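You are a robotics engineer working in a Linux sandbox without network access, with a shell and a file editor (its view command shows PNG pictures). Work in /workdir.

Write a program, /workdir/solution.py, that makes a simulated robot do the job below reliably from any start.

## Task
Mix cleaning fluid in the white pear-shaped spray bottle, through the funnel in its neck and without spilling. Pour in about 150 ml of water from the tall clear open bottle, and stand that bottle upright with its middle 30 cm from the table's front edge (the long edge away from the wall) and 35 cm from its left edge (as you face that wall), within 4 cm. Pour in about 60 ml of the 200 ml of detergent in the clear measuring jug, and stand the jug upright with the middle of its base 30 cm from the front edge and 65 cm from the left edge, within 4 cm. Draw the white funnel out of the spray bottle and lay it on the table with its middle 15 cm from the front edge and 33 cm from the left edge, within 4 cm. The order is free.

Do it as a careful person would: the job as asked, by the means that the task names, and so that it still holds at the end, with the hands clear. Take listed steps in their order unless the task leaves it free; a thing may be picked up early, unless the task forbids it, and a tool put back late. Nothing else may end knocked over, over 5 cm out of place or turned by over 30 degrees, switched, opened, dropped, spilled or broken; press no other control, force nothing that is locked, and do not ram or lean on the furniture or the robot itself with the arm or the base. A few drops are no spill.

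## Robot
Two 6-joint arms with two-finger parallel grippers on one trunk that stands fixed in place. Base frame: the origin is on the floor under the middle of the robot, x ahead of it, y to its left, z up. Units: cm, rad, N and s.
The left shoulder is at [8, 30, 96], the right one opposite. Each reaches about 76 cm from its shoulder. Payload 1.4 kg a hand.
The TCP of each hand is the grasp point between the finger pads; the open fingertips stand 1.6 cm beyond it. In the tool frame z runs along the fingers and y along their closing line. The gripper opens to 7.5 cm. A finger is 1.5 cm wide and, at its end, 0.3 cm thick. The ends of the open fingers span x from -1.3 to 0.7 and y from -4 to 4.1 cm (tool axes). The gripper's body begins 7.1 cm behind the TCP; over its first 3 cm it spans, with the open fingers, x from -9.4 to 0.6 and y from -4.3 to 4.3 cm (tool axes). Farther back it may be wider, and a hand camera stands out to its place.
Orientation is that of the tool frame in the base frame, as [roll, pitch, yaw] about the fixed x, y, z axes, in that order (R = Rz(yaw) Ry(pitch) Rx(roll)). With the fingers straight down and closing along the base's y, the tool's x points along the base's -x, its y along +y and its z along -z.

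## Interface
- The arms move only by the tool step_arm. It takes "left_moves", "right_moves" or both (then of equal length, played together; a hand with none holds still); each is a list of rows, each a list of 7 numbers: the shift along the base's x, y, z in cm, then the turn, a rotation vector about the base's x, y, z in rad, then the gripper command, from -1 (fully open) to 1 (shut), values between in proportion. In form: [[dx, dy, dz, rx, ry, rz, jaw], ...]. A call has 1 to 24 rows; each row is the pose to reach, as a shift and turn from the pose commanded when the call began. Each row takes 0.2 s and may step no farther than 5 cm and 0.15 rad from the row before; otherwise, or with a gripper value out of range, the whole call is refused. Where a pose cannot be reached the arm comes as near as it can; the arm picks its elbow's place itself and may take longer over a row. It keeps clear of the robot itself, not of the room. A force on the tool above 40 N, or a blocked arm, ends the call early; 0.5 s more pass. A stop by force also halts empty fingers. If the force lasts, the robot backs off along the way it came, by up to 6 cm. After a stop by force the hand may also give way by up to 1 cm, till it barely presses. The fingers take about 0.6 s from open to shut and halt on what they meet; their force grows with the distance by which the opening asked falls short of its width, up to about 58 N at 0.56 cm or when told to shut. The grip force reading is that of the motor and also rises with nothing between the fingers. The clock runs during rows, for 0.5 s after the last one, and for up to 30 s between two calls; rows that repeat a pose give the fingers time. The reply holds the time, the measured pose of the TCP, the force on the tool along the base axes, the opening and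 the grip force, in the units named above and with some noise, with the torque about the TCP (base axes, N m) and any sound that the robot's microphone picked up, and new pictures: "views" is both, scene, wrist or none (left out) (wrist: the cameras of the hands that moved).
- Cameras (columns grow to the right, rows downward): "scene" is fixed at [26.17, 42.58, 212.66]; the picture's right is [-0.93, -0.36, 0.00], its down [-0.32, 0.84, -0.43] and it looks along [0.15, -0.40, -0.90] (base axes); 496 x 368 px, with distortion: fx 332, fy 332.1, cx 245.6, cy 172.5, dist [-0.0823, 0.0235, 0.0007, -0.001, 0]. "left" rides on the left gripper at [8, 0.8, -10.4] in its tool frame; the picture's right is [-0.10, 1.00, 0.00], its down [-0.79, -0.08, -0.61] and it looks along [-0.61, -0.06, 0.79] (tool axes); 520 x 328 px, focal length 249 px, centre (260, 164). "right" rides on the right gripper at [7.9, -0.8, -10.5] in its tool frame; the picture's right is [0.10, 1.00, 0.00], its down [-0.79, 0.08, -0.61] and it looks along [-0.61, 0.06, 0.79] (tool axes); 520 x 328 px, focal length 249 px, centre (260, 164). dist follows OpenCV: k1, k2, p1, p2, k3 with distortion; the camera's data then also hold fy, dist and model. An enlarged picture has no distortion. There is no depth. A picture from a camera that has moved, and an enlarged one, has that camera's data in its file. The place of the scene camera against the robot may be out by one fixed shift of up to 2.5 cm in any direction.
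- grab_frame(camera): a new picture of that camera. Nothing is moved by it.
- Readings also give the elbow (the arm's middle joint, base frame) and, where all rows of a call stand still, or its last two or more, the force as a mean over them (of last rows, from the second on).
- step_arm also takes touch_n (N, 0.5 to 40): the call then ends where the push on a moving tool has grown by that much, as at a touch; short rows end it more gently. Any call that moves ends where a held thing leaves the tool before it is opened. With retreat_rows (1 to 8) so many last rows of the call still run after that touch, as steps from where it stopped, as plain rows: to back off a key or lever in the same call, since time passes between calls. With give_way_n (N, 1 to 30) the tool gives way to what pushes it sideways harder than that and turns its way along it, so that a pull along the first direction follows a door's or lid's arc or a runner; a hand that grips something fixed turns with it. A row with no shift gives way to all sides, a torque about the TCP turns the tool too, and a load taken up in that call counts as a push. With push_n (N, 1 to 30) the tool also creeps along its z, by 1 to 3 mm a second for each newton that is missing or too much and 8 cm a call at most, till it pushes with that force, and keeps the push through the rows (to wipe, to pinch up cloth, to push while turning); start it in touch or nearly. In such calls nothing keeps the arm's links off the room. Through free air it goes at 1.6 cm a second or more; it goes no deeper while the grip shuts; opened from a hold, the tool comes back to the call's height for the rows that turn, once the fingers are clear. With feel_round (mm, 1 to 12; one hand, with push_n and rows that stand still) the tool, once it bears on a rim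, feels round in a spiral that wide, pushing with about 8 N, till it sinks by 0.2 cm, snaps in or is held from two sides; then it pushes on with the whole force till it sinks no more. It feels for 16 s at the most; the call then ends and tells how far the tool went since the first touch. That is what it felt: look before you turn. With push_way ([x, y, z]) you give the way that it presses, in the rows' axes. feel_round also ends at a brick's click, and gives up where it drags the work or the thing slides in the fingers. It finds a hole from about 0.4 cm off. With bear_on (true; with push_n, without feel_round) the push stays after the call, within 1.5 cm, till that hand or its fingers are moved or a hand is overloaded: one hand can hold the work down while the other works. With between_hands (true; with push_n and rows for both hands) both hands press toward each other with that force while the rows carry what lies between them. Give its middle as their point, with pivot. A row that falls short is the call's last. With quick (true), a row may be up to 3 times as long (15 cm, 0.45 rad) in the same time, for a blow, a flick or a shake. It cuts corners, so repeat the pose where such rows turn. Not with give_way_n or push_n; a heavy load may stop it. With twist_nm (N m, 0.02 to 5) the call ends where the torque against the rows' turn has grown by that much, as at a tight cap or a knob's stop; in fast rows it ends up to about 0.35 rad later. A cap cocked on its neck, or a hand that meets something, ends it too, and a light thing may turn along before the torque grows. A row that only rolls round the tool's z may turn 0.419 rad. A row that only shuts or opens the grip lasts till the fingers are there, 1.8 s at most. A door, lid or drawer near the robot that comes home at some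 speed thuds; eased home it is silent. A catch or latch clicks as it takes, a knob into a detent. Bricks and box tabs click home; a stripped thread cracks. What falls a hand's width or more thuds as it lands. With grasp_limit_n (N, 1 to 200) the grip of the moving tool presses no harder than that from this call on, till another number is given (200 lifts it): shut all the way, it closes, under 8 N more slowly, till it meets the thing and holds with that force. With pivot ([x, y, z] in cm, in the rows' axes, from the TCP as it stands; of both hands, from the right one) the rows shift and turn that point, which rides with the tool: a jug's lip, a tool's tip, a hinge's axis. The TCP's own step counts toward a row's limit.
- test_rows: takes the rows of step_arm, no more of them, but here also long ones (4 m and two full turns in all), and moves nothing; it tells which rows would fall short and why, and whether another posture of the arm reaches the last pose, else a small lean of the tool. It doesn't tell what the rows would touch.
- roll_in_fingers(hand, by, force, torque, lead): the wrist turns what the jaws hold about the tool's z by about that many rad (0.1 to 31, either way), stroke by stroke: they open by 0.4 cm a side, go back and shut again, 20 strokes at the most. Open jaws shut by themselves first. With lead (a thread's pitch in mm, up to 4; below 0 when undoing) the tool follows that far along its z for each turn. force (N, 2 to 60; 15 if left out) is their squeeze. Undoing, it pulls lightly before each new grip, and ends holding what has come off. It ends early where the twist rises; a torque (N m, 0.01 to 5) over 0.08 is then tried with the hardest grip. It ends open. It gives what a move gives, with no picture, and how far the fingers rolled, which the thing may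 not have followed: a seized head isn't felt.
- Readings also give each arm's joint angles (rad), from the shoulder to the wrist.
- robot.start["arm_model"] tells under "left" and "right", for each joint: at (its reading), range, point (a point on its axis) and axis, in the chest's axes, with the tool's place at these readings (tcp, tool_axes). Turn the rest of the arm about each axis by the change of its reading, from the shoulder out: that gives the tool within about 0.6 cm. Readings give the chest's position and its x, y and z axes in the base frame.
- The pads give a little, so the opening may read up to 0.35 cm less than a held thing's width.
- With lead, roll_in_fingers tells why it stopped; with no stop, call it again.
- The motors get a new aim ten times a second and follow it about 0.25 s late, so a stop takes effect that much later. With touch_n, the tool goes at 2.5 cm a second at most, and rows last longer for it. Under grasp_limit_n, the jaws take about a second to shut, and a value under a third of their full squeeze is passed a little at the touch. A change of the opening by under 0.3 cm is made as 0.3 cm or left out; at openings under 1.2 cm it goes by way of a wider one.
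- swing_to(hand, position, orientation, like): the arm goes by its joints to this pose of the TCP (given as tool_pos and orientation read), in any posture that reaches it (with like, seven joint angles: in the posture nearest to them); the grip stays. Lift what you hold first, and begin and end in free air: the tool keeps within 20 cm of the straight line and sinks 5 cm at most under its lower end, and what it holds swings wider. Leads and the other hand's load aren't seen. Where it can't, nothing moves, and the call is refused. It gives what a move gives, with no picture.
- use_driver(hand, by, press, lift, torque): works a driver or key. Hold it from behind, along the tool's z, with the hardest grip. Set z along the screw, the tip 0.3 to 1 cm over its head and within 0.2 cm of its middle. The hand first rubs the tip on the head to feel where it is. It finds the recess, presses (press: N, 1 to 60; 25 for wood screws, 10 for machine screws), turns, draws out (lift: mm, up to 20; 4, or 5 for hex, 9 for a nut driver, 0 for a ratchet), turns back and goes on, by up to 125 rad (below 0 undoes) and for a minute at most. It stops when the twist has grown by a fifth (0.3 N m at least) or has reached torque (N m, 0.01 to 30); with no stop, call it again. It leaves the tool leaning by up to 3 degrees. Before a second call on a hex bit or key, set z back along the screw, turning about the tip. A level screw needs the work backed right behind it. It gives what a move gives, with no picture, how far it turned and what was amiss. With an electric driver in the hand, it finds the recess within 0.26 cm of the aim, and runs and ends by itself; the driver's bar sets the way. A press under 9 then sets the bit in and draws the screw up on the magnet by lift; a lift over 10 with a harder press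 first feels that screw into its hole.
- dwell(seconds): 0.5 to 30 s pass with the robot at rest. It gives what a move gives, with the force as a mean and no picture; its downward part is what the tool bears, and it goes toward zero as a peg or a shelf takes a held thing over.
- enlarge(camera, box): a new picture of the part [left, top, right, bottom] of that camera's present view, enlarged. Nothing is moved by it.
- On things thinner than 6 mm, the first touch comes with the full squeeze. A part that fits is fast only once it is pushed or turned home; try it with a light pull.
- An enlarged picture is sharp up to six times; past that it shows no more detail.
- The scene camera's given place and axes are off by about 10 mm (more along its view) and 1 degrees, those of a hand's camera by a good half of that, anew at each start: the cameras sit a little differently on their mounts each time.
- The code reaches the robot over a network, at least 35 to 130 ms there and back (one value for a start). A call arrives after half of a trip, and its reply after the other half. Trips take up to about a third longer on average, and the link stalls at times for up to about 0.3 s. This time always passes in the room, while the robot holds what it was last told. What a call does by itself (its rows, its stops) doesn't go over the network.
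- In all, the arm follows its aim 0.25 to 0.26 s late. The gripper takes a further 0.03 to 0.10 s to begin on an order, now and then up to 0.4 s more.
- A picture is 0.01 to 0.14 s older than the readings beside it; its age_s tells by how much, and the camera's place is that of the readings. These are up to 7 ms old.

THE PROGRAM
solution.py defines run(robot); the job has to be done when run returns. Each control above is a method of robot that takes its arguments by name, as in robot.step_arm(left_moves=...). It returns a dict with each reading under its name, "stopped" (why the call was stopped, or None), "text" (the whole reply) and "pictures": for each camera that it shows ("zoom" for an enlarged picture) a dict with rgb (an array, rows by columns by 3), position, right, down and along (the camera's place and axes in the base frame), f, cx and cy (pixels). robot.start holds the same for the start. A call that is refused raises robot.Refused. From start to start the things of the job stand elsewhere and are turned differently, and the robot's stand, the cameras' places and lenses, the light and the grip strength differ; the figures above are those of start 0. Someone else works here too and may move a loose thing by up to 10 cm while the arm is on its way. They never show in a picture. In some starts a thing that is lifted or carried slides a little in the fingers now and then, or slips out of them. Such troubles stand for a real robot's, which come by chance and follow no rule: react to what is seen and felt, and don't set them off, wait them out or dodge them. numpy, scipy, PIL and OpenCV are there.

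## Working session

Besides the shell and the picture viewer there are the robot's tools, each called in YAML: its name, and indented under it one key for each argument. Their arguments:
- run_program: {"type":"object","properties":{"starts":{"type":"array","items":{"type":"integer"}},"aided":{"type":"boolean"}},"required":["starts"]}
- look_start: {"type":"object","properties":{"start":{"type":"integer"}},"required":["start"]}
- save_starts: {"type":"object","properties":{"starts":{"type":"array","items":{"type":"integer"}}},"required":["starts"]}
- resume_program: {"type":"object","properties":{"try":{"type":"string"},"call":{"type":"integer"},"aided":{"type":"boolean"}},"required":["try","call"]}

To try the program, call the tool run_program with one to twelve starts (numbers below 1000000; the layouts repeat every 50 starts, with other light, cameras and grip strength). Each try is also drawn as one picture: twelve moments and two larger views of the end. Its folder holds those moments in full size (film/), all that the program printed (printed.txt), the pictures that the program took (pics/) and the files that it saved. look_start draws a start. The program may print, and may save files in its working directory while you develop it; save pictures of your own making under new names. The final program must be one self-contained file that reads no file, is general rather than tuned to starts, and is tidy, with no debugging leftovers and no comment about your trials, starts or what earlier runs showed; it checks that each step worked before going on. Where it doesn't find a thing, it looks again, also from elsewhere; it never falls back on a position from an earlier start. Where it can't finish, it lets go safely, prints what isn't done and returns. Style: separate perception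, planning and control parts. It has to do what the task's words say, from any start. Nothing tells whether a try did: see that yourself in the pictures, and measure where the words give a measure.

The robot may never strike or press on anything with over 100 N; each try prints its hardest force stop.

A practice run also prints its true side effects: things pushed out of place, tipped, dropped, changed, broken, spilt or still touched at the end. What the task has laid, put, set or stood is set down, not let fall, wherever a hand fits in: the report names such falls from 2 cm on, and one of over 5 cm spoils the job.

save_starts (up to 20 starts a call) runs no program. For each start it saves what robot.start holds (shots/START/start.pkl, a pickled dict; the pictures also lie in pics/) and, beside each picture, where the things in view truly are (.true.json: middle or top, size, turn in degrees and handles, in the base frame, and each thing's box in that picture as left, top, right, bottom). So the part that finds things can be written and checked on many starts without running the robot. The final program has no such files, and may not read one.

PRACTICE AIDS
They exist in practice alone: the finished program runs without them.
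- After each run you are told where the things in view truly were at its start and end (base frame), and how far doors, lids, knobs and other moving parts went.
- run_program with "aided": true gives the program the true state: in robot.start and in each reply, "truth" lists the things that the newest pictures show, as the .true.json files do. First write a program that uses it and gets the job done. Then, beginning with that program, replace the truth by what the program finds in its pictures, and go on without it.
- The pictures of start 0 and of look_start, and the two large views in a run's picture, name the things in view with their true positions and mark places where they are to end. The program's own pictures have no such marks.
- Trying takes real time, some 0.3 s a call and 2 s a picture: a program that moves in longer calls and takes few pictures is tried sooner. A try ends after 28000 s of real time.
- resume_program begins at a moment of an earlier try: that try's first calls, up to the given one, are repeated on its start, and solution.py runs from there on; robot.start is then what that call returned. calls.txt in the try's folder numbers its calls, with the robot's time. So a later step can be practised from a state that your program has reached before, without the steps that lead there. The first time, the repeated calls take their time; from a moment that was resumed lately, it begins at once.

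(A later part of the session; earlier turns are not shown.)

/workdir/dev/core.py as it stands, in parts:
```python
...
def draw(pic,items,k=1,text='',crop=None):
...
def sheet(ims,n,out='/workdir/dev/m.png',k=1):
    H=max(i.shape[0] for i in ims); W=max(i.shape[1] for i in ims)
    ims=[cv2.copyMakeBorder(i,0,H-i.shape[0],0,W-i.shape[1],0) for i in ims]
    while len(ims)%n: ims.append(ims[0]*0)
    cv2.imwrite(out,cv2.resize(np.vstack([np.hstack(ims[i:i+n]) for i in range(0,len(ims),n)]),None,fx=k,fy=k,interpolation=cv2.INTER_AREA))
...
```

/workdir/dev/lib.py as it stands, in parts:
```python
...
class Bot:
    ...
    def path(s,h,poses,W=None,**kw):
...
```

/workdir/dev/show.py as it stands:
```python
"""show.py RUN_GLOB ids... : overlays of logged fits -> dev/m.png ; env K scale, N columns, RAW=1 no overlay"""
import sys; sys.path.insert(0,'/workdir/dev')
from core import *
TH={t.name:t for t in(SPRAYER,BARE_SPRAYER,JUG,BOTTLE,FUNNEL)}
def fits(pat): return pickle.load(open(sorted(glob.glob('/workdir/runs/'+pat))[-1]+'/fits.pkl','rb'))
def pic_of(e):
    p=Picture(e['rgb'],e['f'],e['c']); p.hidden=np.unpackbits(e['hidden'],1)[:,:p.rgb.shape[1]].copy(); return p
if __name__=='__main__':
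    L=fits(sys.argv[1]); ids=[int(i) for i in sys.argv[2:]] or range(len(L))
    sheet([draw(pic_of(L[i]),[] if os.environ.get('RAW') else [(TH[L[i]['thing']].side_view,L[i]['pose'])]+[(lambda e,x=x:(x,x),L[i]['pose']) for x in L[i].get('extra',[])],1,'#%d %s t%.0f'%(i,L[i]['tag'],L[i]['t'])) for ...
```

View /workdir/dev/m.png

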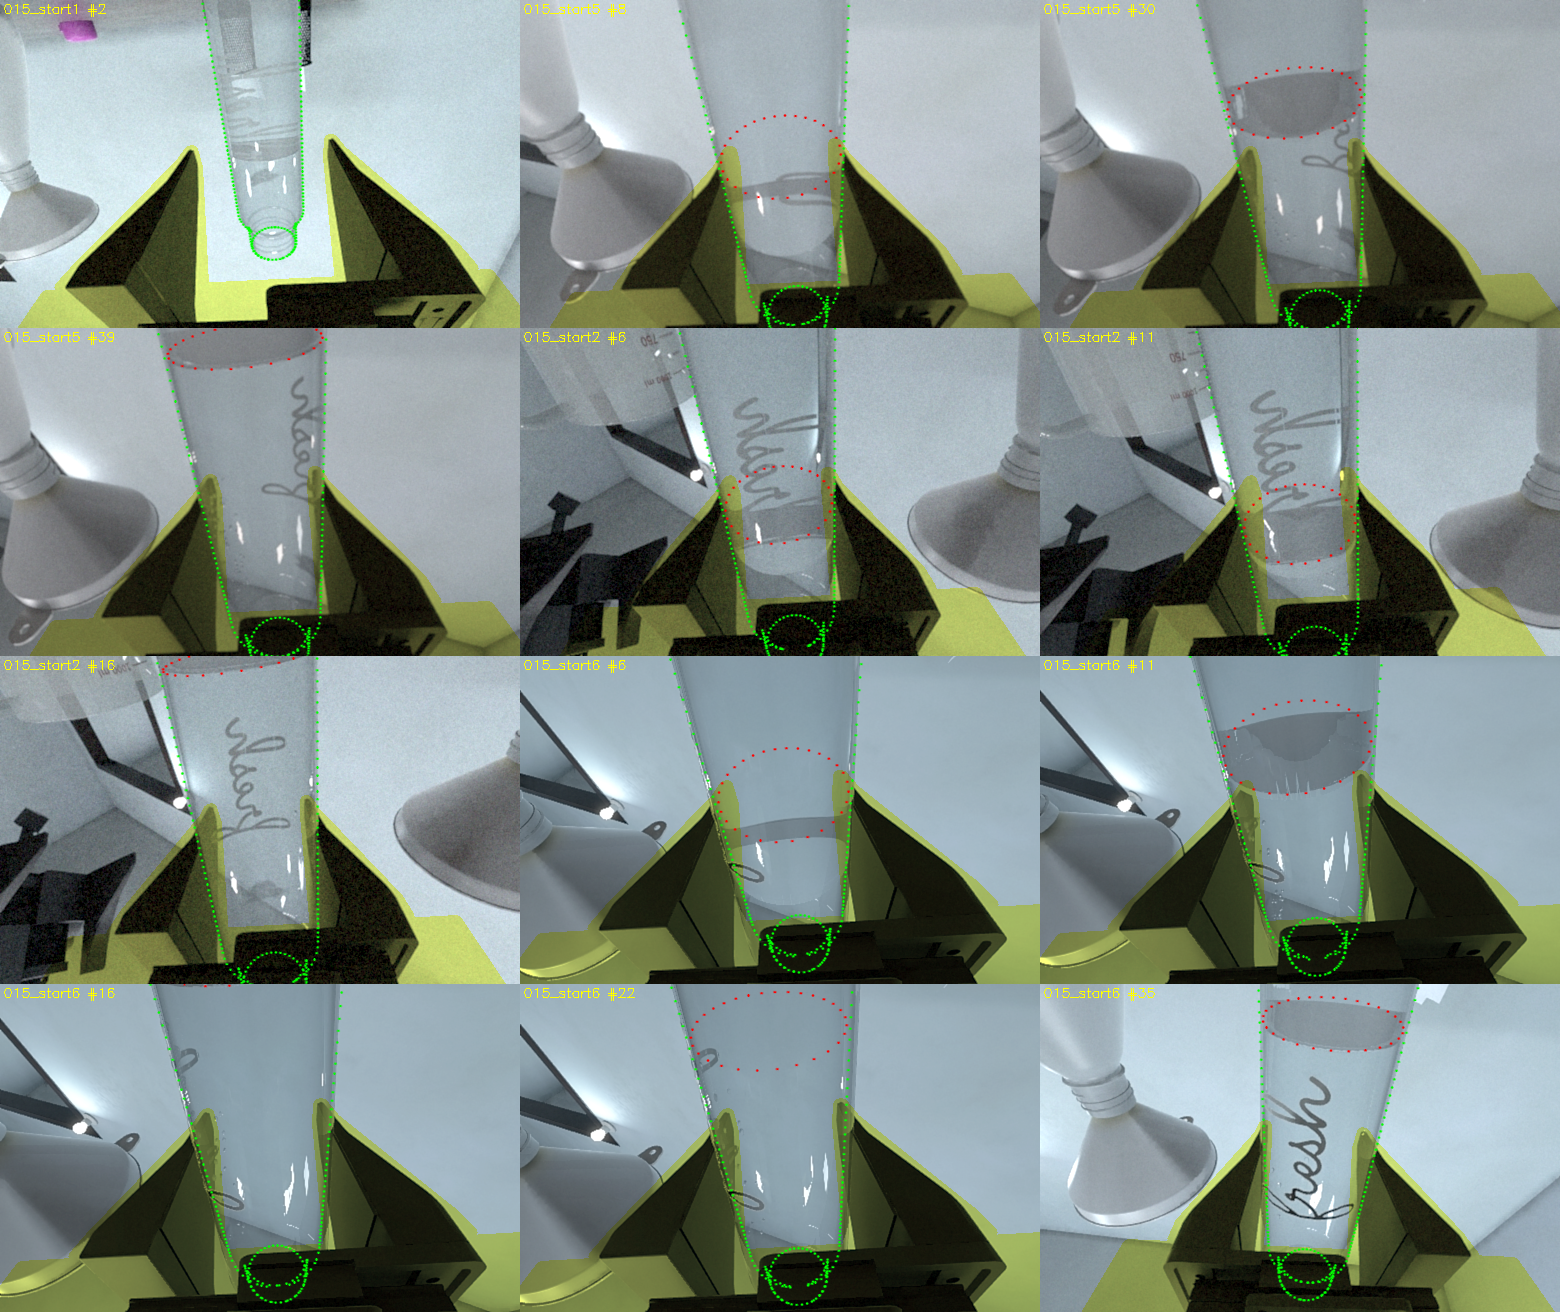

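```bash
cd /workdir; sed -n 28,62p runs/015_start1/calls.txt | cut -c1-200; ls runs/015_start1 runs/015_start1/pics | head -70 | tr '\n' ' '
```

```text
28 17.7 s grab_frame
29 19.1 s step_arm
30 19.9 s step_arm
31 20.8 s step_arm
32 20.9 s enlarge
33 21.0 s enlarge
34 21.2 s enlarge
35 21.3 s grab_frame
36 23.7 s step_arm
37 24.5 s step_arm
38 24.6 s enlarge
39 24.8 s enlarge
40 24.9 s enlarge
41 26.4 s step_arm
42 29.6 s step_arm
43 30.4 s step_arm
44 31.2 s step_arm
45 31.3 s grab_frame
46 31.5 s enlarge
47 31.7 s enlarge
48 34.3 s step_arm
49 39.7 s step_arm
50 39.8 s grab_frame
51 43.4 s step_arm
52 43.5 s enlarge
53 43.7 s enlarge
54 43.8 s grab_frame
55 44.1 s enlarge
56 44.2 s grab_frame
57 44.5 s enlarge
58 48.5 s step_arm
59 50.5 s step_arm
60 52.1 s dwell
61 52.4 s grab_frame
62 57.0 s step_arm
runs/015_start1: calls.txt clutter.pkl debug.txt film film.png fits.pkl pics printed.txt solution.py  runs/015_start1/pics: 000_left.json 000_left.png 000_right.json 000_right.png 000_scene.json 000_scene.png 002_left.json 002_left.png 005_right.json 005_right.png 006_zoom.json 006_zoom.png 007_zoom.json 007_zoom.png 008_zoom.json 008_zoom.png 009_zoom.json 009_zoom.png 010_zoom.json 010_zoom.png 011_zoom.json 011_zoom.png 012_zoom.json 012_zoom.png 013_zoom.json 013_zoom.png 014_zoom.json 014_zoom.png 015_zoom.json 015_zoom.png 016_zoom.json 016_zoom.png 017_zoom.json 017_zoom.png 018_zoom.json 018_zoom.png 021_zoom.json 021_zoom.png 022_zoom.json 022_zoom.png 023_zoom.json 023_zoom.png 024_left.json 024_left.png 027_zoom.json 027_zoom.png 028_zoom.json 028_zoom.png 029_zoom.json 029_zoom.png 030_left.json 030_left.png 035_zoom.json 035_zoom.png 036_zoom.json 036_zoom.png 037_zoom.json 037_zoom.png 
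```

```bash
cd /workdir; cp solution.py dev/sol_015.py; cat > solution.py <<'E'
import numpy as np
def run(robot):
    def say(r):
        t=[x for x in r.get('truth',[]) if x['name']=='water bottle']
        print(r['t'],r['left_tool_pos'],r['left_gripper_width'],r['left_grip_force'],r['left_ft_force'],t and (t[0]['centre'],t[0].get('tilt')), [l for l in r['text'].split('\n') if 'heard' in l or 'slid' in l])
    say(robot.start)
    for i in range(8):
        say(robot.step_arm(left_moves=[[0,0,.4*k,0,0,0,1] for k in (1,2,3)]))
    for i in range(3): say(robot.dwell(seconds=2))
E
```

```text
(no output)
```

resume_program:
  try: "015_start1"
  call: 41
  aided: true

```text
start 1: the program ran to its end; ended at 44 s after 11 calls; force stops 0; side effects: water bottle is still touched; picture: runs/016_start1/film.png
truly, at the start (base frame, cm): water bottle middle [53.9, 24.0, 103.4], turned 62.0 degrees; spray bottle middle [55.0, -1.5, 100.2], turned 12.0 degrees; brown table top [74.5, -15.0, 92.0], turned -90.0 degrees; measuring jug middle [56.3, -32.2, 99.2], turned 80.0 degrees; funnel middle [54.1, -1.7, 109.4], turned 12.0 degrees; spray head middle [65.3, -42.0, 93.5], turned to -0.0 degrees (shut 0.0, open 360.0)
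truly, at the end (base frame, cm): water bottle middle [51.7, 24.4, 105.2], turned 59.0 degrees; spray bottle middle [55.0, -1.5, 100.2], turned 12.0 degrees; brown table top [74.5, -15.0, 92.0], turned -90.0 degrees; measuring jug middle [56.3, -32.2, 99.2], turned 80.0 degrees; funnel middle [54.1, -1.7, 109.4], turned 12.0 degrees; paper tissue middle [87.4, 22.9, 96.9], its own corners [[85.9, 28.6, 101.4], [85.9, 28.6, 92.4], [93.4, 23.2, 92.4], [93.4, 23.2, 101.4]], 7% lying open; mesh cup middle [88.8, 24.7, 97.6], turned -90.0 degrees; paper tissue middle [90.7, 24.5, 101.4], its own corners [[86.1, 27.5, 92.4], [84.2, 25.3, 97.7], [96.0, 20.8, 109.9], [94.3, 29.0, 109.6]], 51% lying open; paper tissue middle [91.2, 23.0, 101.4], its own corners [[87.0, 29.2, 93.8], [84.1, 23.8, 93.5], [92.7, 17.2, 110.7], [97.7, 24.0, 110.3]], 52% lying open; paper tissue middle [91.3, 24.1, 101.5], its own corners [[86.1, 28.8, 93.2], [84.1, 24.5, 94.8], [95.1, 18.7, 110.4], [96.8, 27.0, 110.5]], 52% lying open; spray head middle [65.3, -42.0, 93.5], turned to -0.0 degrees (shut 0.0, open 360.0); spray head collar middle [68.1, -39.6, 93.8], turned 130.0 degrees; spray nozzle middle [67.7, -46.2, 93.0], turned to 90.0 degrees (shut 0.0, open 180.0)
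truly, parts that move: spray head turns from 0 (shut) to 360 (open) degrees: -0 at the start, -0 to -0 on the way, -0 at the end; spray nozzle turns from 0 (shut) to 180 (open) degrees: 90 at the start, 90 to 90 on the way, 90 at the end
26.4 [54.14, 24.12, 104.37] 5.62 50.1 [-3.3, 0.0, 0.5] ([53.9, 24.1, 103.5], 0) []
27.6 [54.21, 24.14, 104.45] 5.62 50.3 [-1.6, -1.4, -3.0] ([54.0, 24.1, 103.5], 1) []
28.8 [54.21, 24.11, 104.55] 5.62 49.9 [-0.1, -0.6, -4.7] ([54.0, 24.1, 103.6], 3) []
29.9 [53.91, 24.17, 104.64] 5.62 49.8 [0.4, -1.2, -5.7] ([53.6, 24.1, 103.6], 5) []
31.1 [53.63, 24.18, 104.7] 5.62 50.0 [1.1, -0.7, -6.3] ([53.3, 24.2, 103.7], 7) []
32.9 [54.27, 24.12, 108.26] 5.4 50.3 [3.4, -0.7, -2.3] ([52.1, 24.3, 103.5], 1) []
34.1 [54.14, 24.16, 108.28] 5.4 49.9 [-1.6, -0.1, -6.7] ([51.9, 24.3, 103.5], 2) []
35.3 [53.9, 24.15, 108.43] 5.4 50.3 [0.5, -0.2, -7.0] ([51.5, 24.4, 103.7], 4) []
36.5 [54.05, 24.18, 109.74] 5.4 50.4 [0.6, -1.0, -5.3] ([51.6, 24.4, 105.1], 4) []
39.1 [54.06, 24.19, 109.78] 5.4 50.2 [1.6, 0.0, -6.1] ([51.7, 24.4, 105.1], 4) []
41.7 [54.06, 24.17, 109.8] 5.4 49.4 [0.2, -0.5, -6.3] ([51.7, 24.4, 105.1], 4) []
44.3 [54.07, 24.17, 109.84] 5.4 49.9 [0.4, -0.5, -5.3] ([51.7, 24.4, 105.2], 4) []
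```

```bash
cd /workdir; cat > dev/t1.py <<'E'
import sys; sys.path.insert(0,'/workdir/dev')
from show import *
ims=[]
for a in sys.argv[1:]:
    pat,ids=a.split(':'); L=fits(pat); ids=[int(i) for i in ids.split(',')]
    ims+=[draw(pic_of(L[i]),[] if os.environ.get('RAW') else [(TH[L[i]['thing']].side_view,L[i]['pose'])]+[(lambda e,x=x:(x,x),L[i]['pose']) for x in L[i].get('extra',[])],1,'%s #%d'%(pat,i)) for i in ids]
sheet(ims,int(os.environ.get('N',3)),k=float(os.environ.get('K',1)))
E
mv dev/t1.py dev/sh.py; RAW=1 python dev/sh.py 015_start6:28,29,1,5,10,34,39 015_start5:7,29 015_start2:5,10,1
```

```text
(no output)
```

View /workdir/dev/m.png

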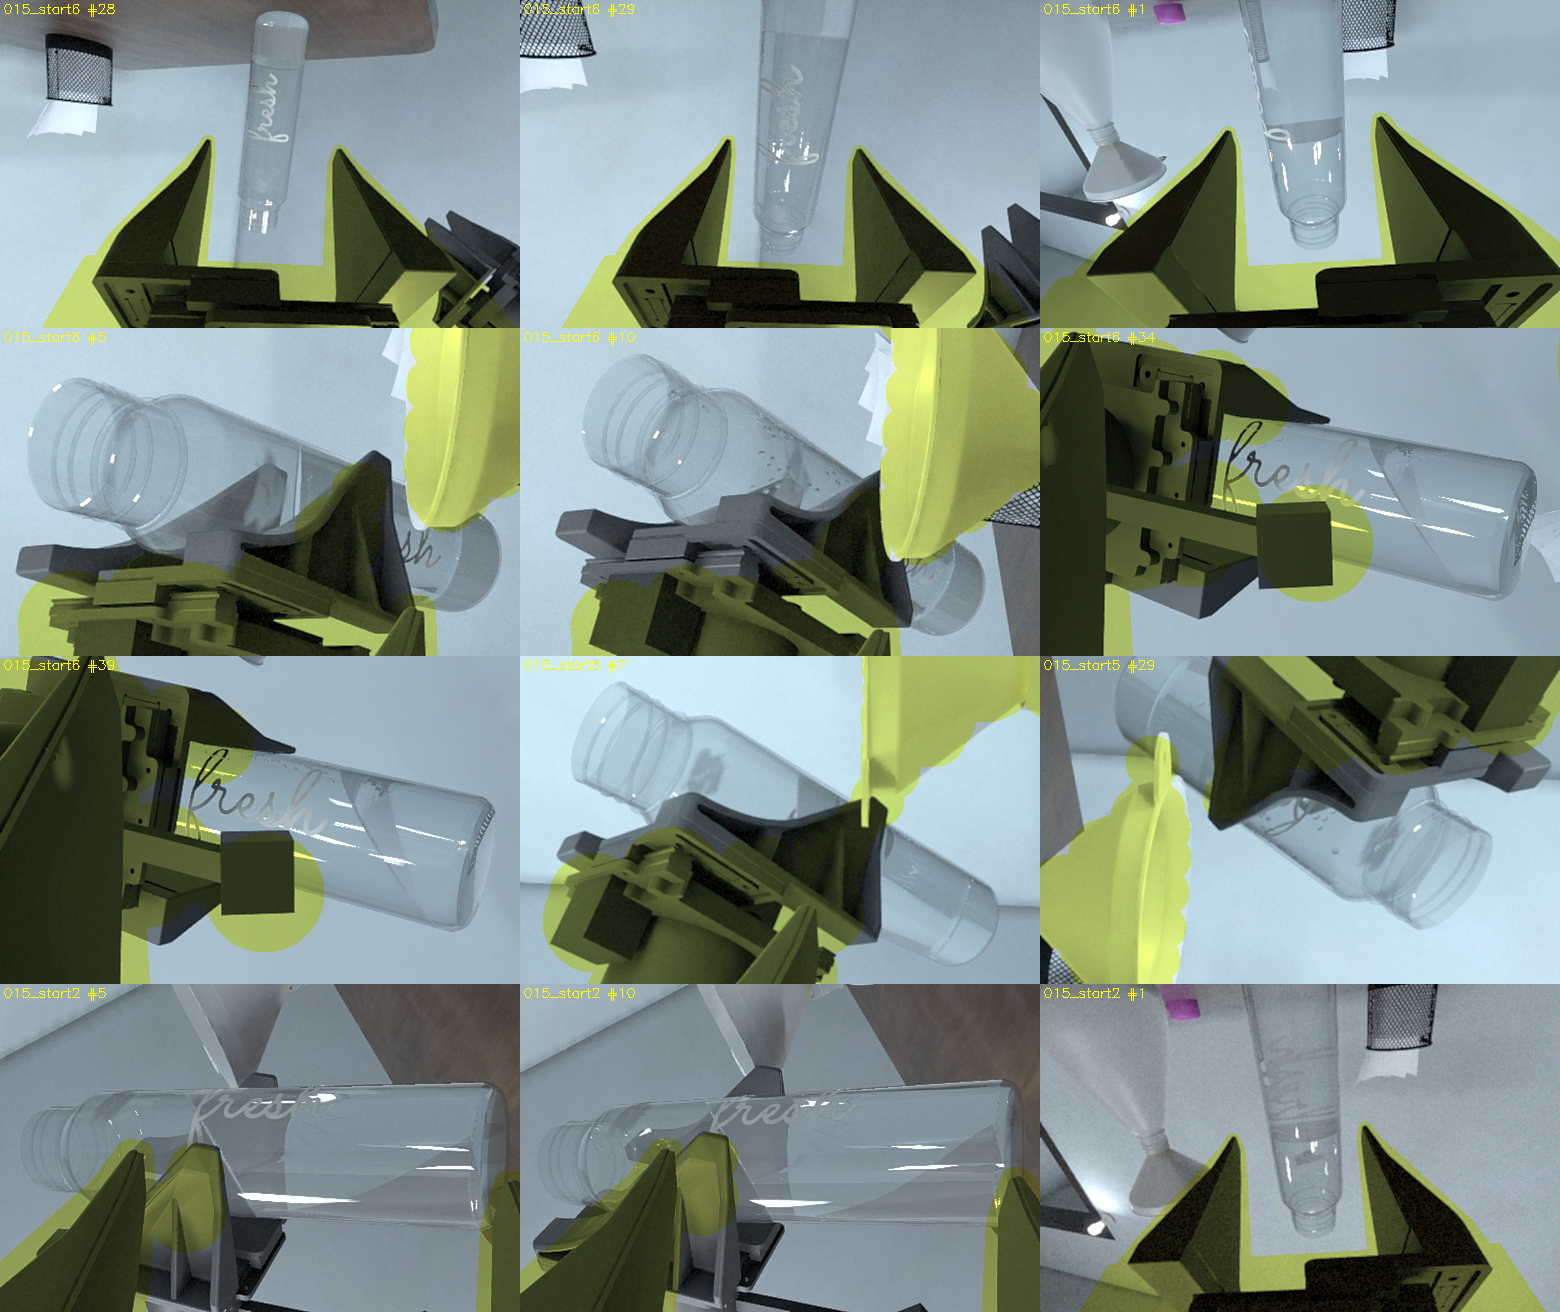

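```bash
cd /workdir; grep -A12 "^400.6" runs/015_start5/debug.txt | cut -c1-420; python dev/sh.py 015_start5:53,54,55,58,59,60,62,64,71 015_start2:19,33,40
```

```text
400.6 plan draw the funnel right cost 0.5 [ 50.   -7.3 114.1] az30 pitch26
405.8 sight right S #73 q0.75/0.75 surprise 1.41 bias [ 1.4 -2.5 -0.6] [4.4 0.1 3.6]
410.4 sight right S #74 q0.49/0.49 surprise 1.24 bias [ 1.4 -3.1 -0.3] [3.4 1.2 3.7]
415.6   text: ["right hand out of reach, approached as far as the arm can: row 15 (row 15: the arm can't take that pose from this posture; short by 0.5 cm and 0.07 rad)"]
417.7 TROUBLE the right arm stopped: out of reach
417.7 let go right [ 49.6  -4.2 117.1] az85 pitch21 miss [0. 0. 0.] [0. 0. 0.] trim [0. 0. 0.] [0. 0. 0.] None
418.8    sprang [ 0. -0. -0.] [ 0.  0. -0.]
427.2 plan draw the funnel right cost 0.8 [ 49.3  -7.6 114.1] az20 pitch26
431.6 sight right S #75 q0.57/0.57 surprise 1.12 bias [ 2.1 -1.6 -0.5] [2.1 1.5 3.8]
435.1 sight right S #76 q0.59/0.59 surprise 0.78 bias [ 2.  -1.1 -0.5] [2.2 2.6 3.8]
441.8   text: ["right hand out of reach, approached as far as the arm can: row 3 (row 3: the arm can't take that pose from this posture; short by 0.3 cm and 0.07 rad)"]
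443.9 TROUBLE the right arm stopped: out of reach
443.9 let go right [ 49.9  -2.8 117.3] az88 pitch21 miss [0. 0. 0.] [0. 0. 0.] trim [0. 0. 0.] [0. 0. 0.] None
```

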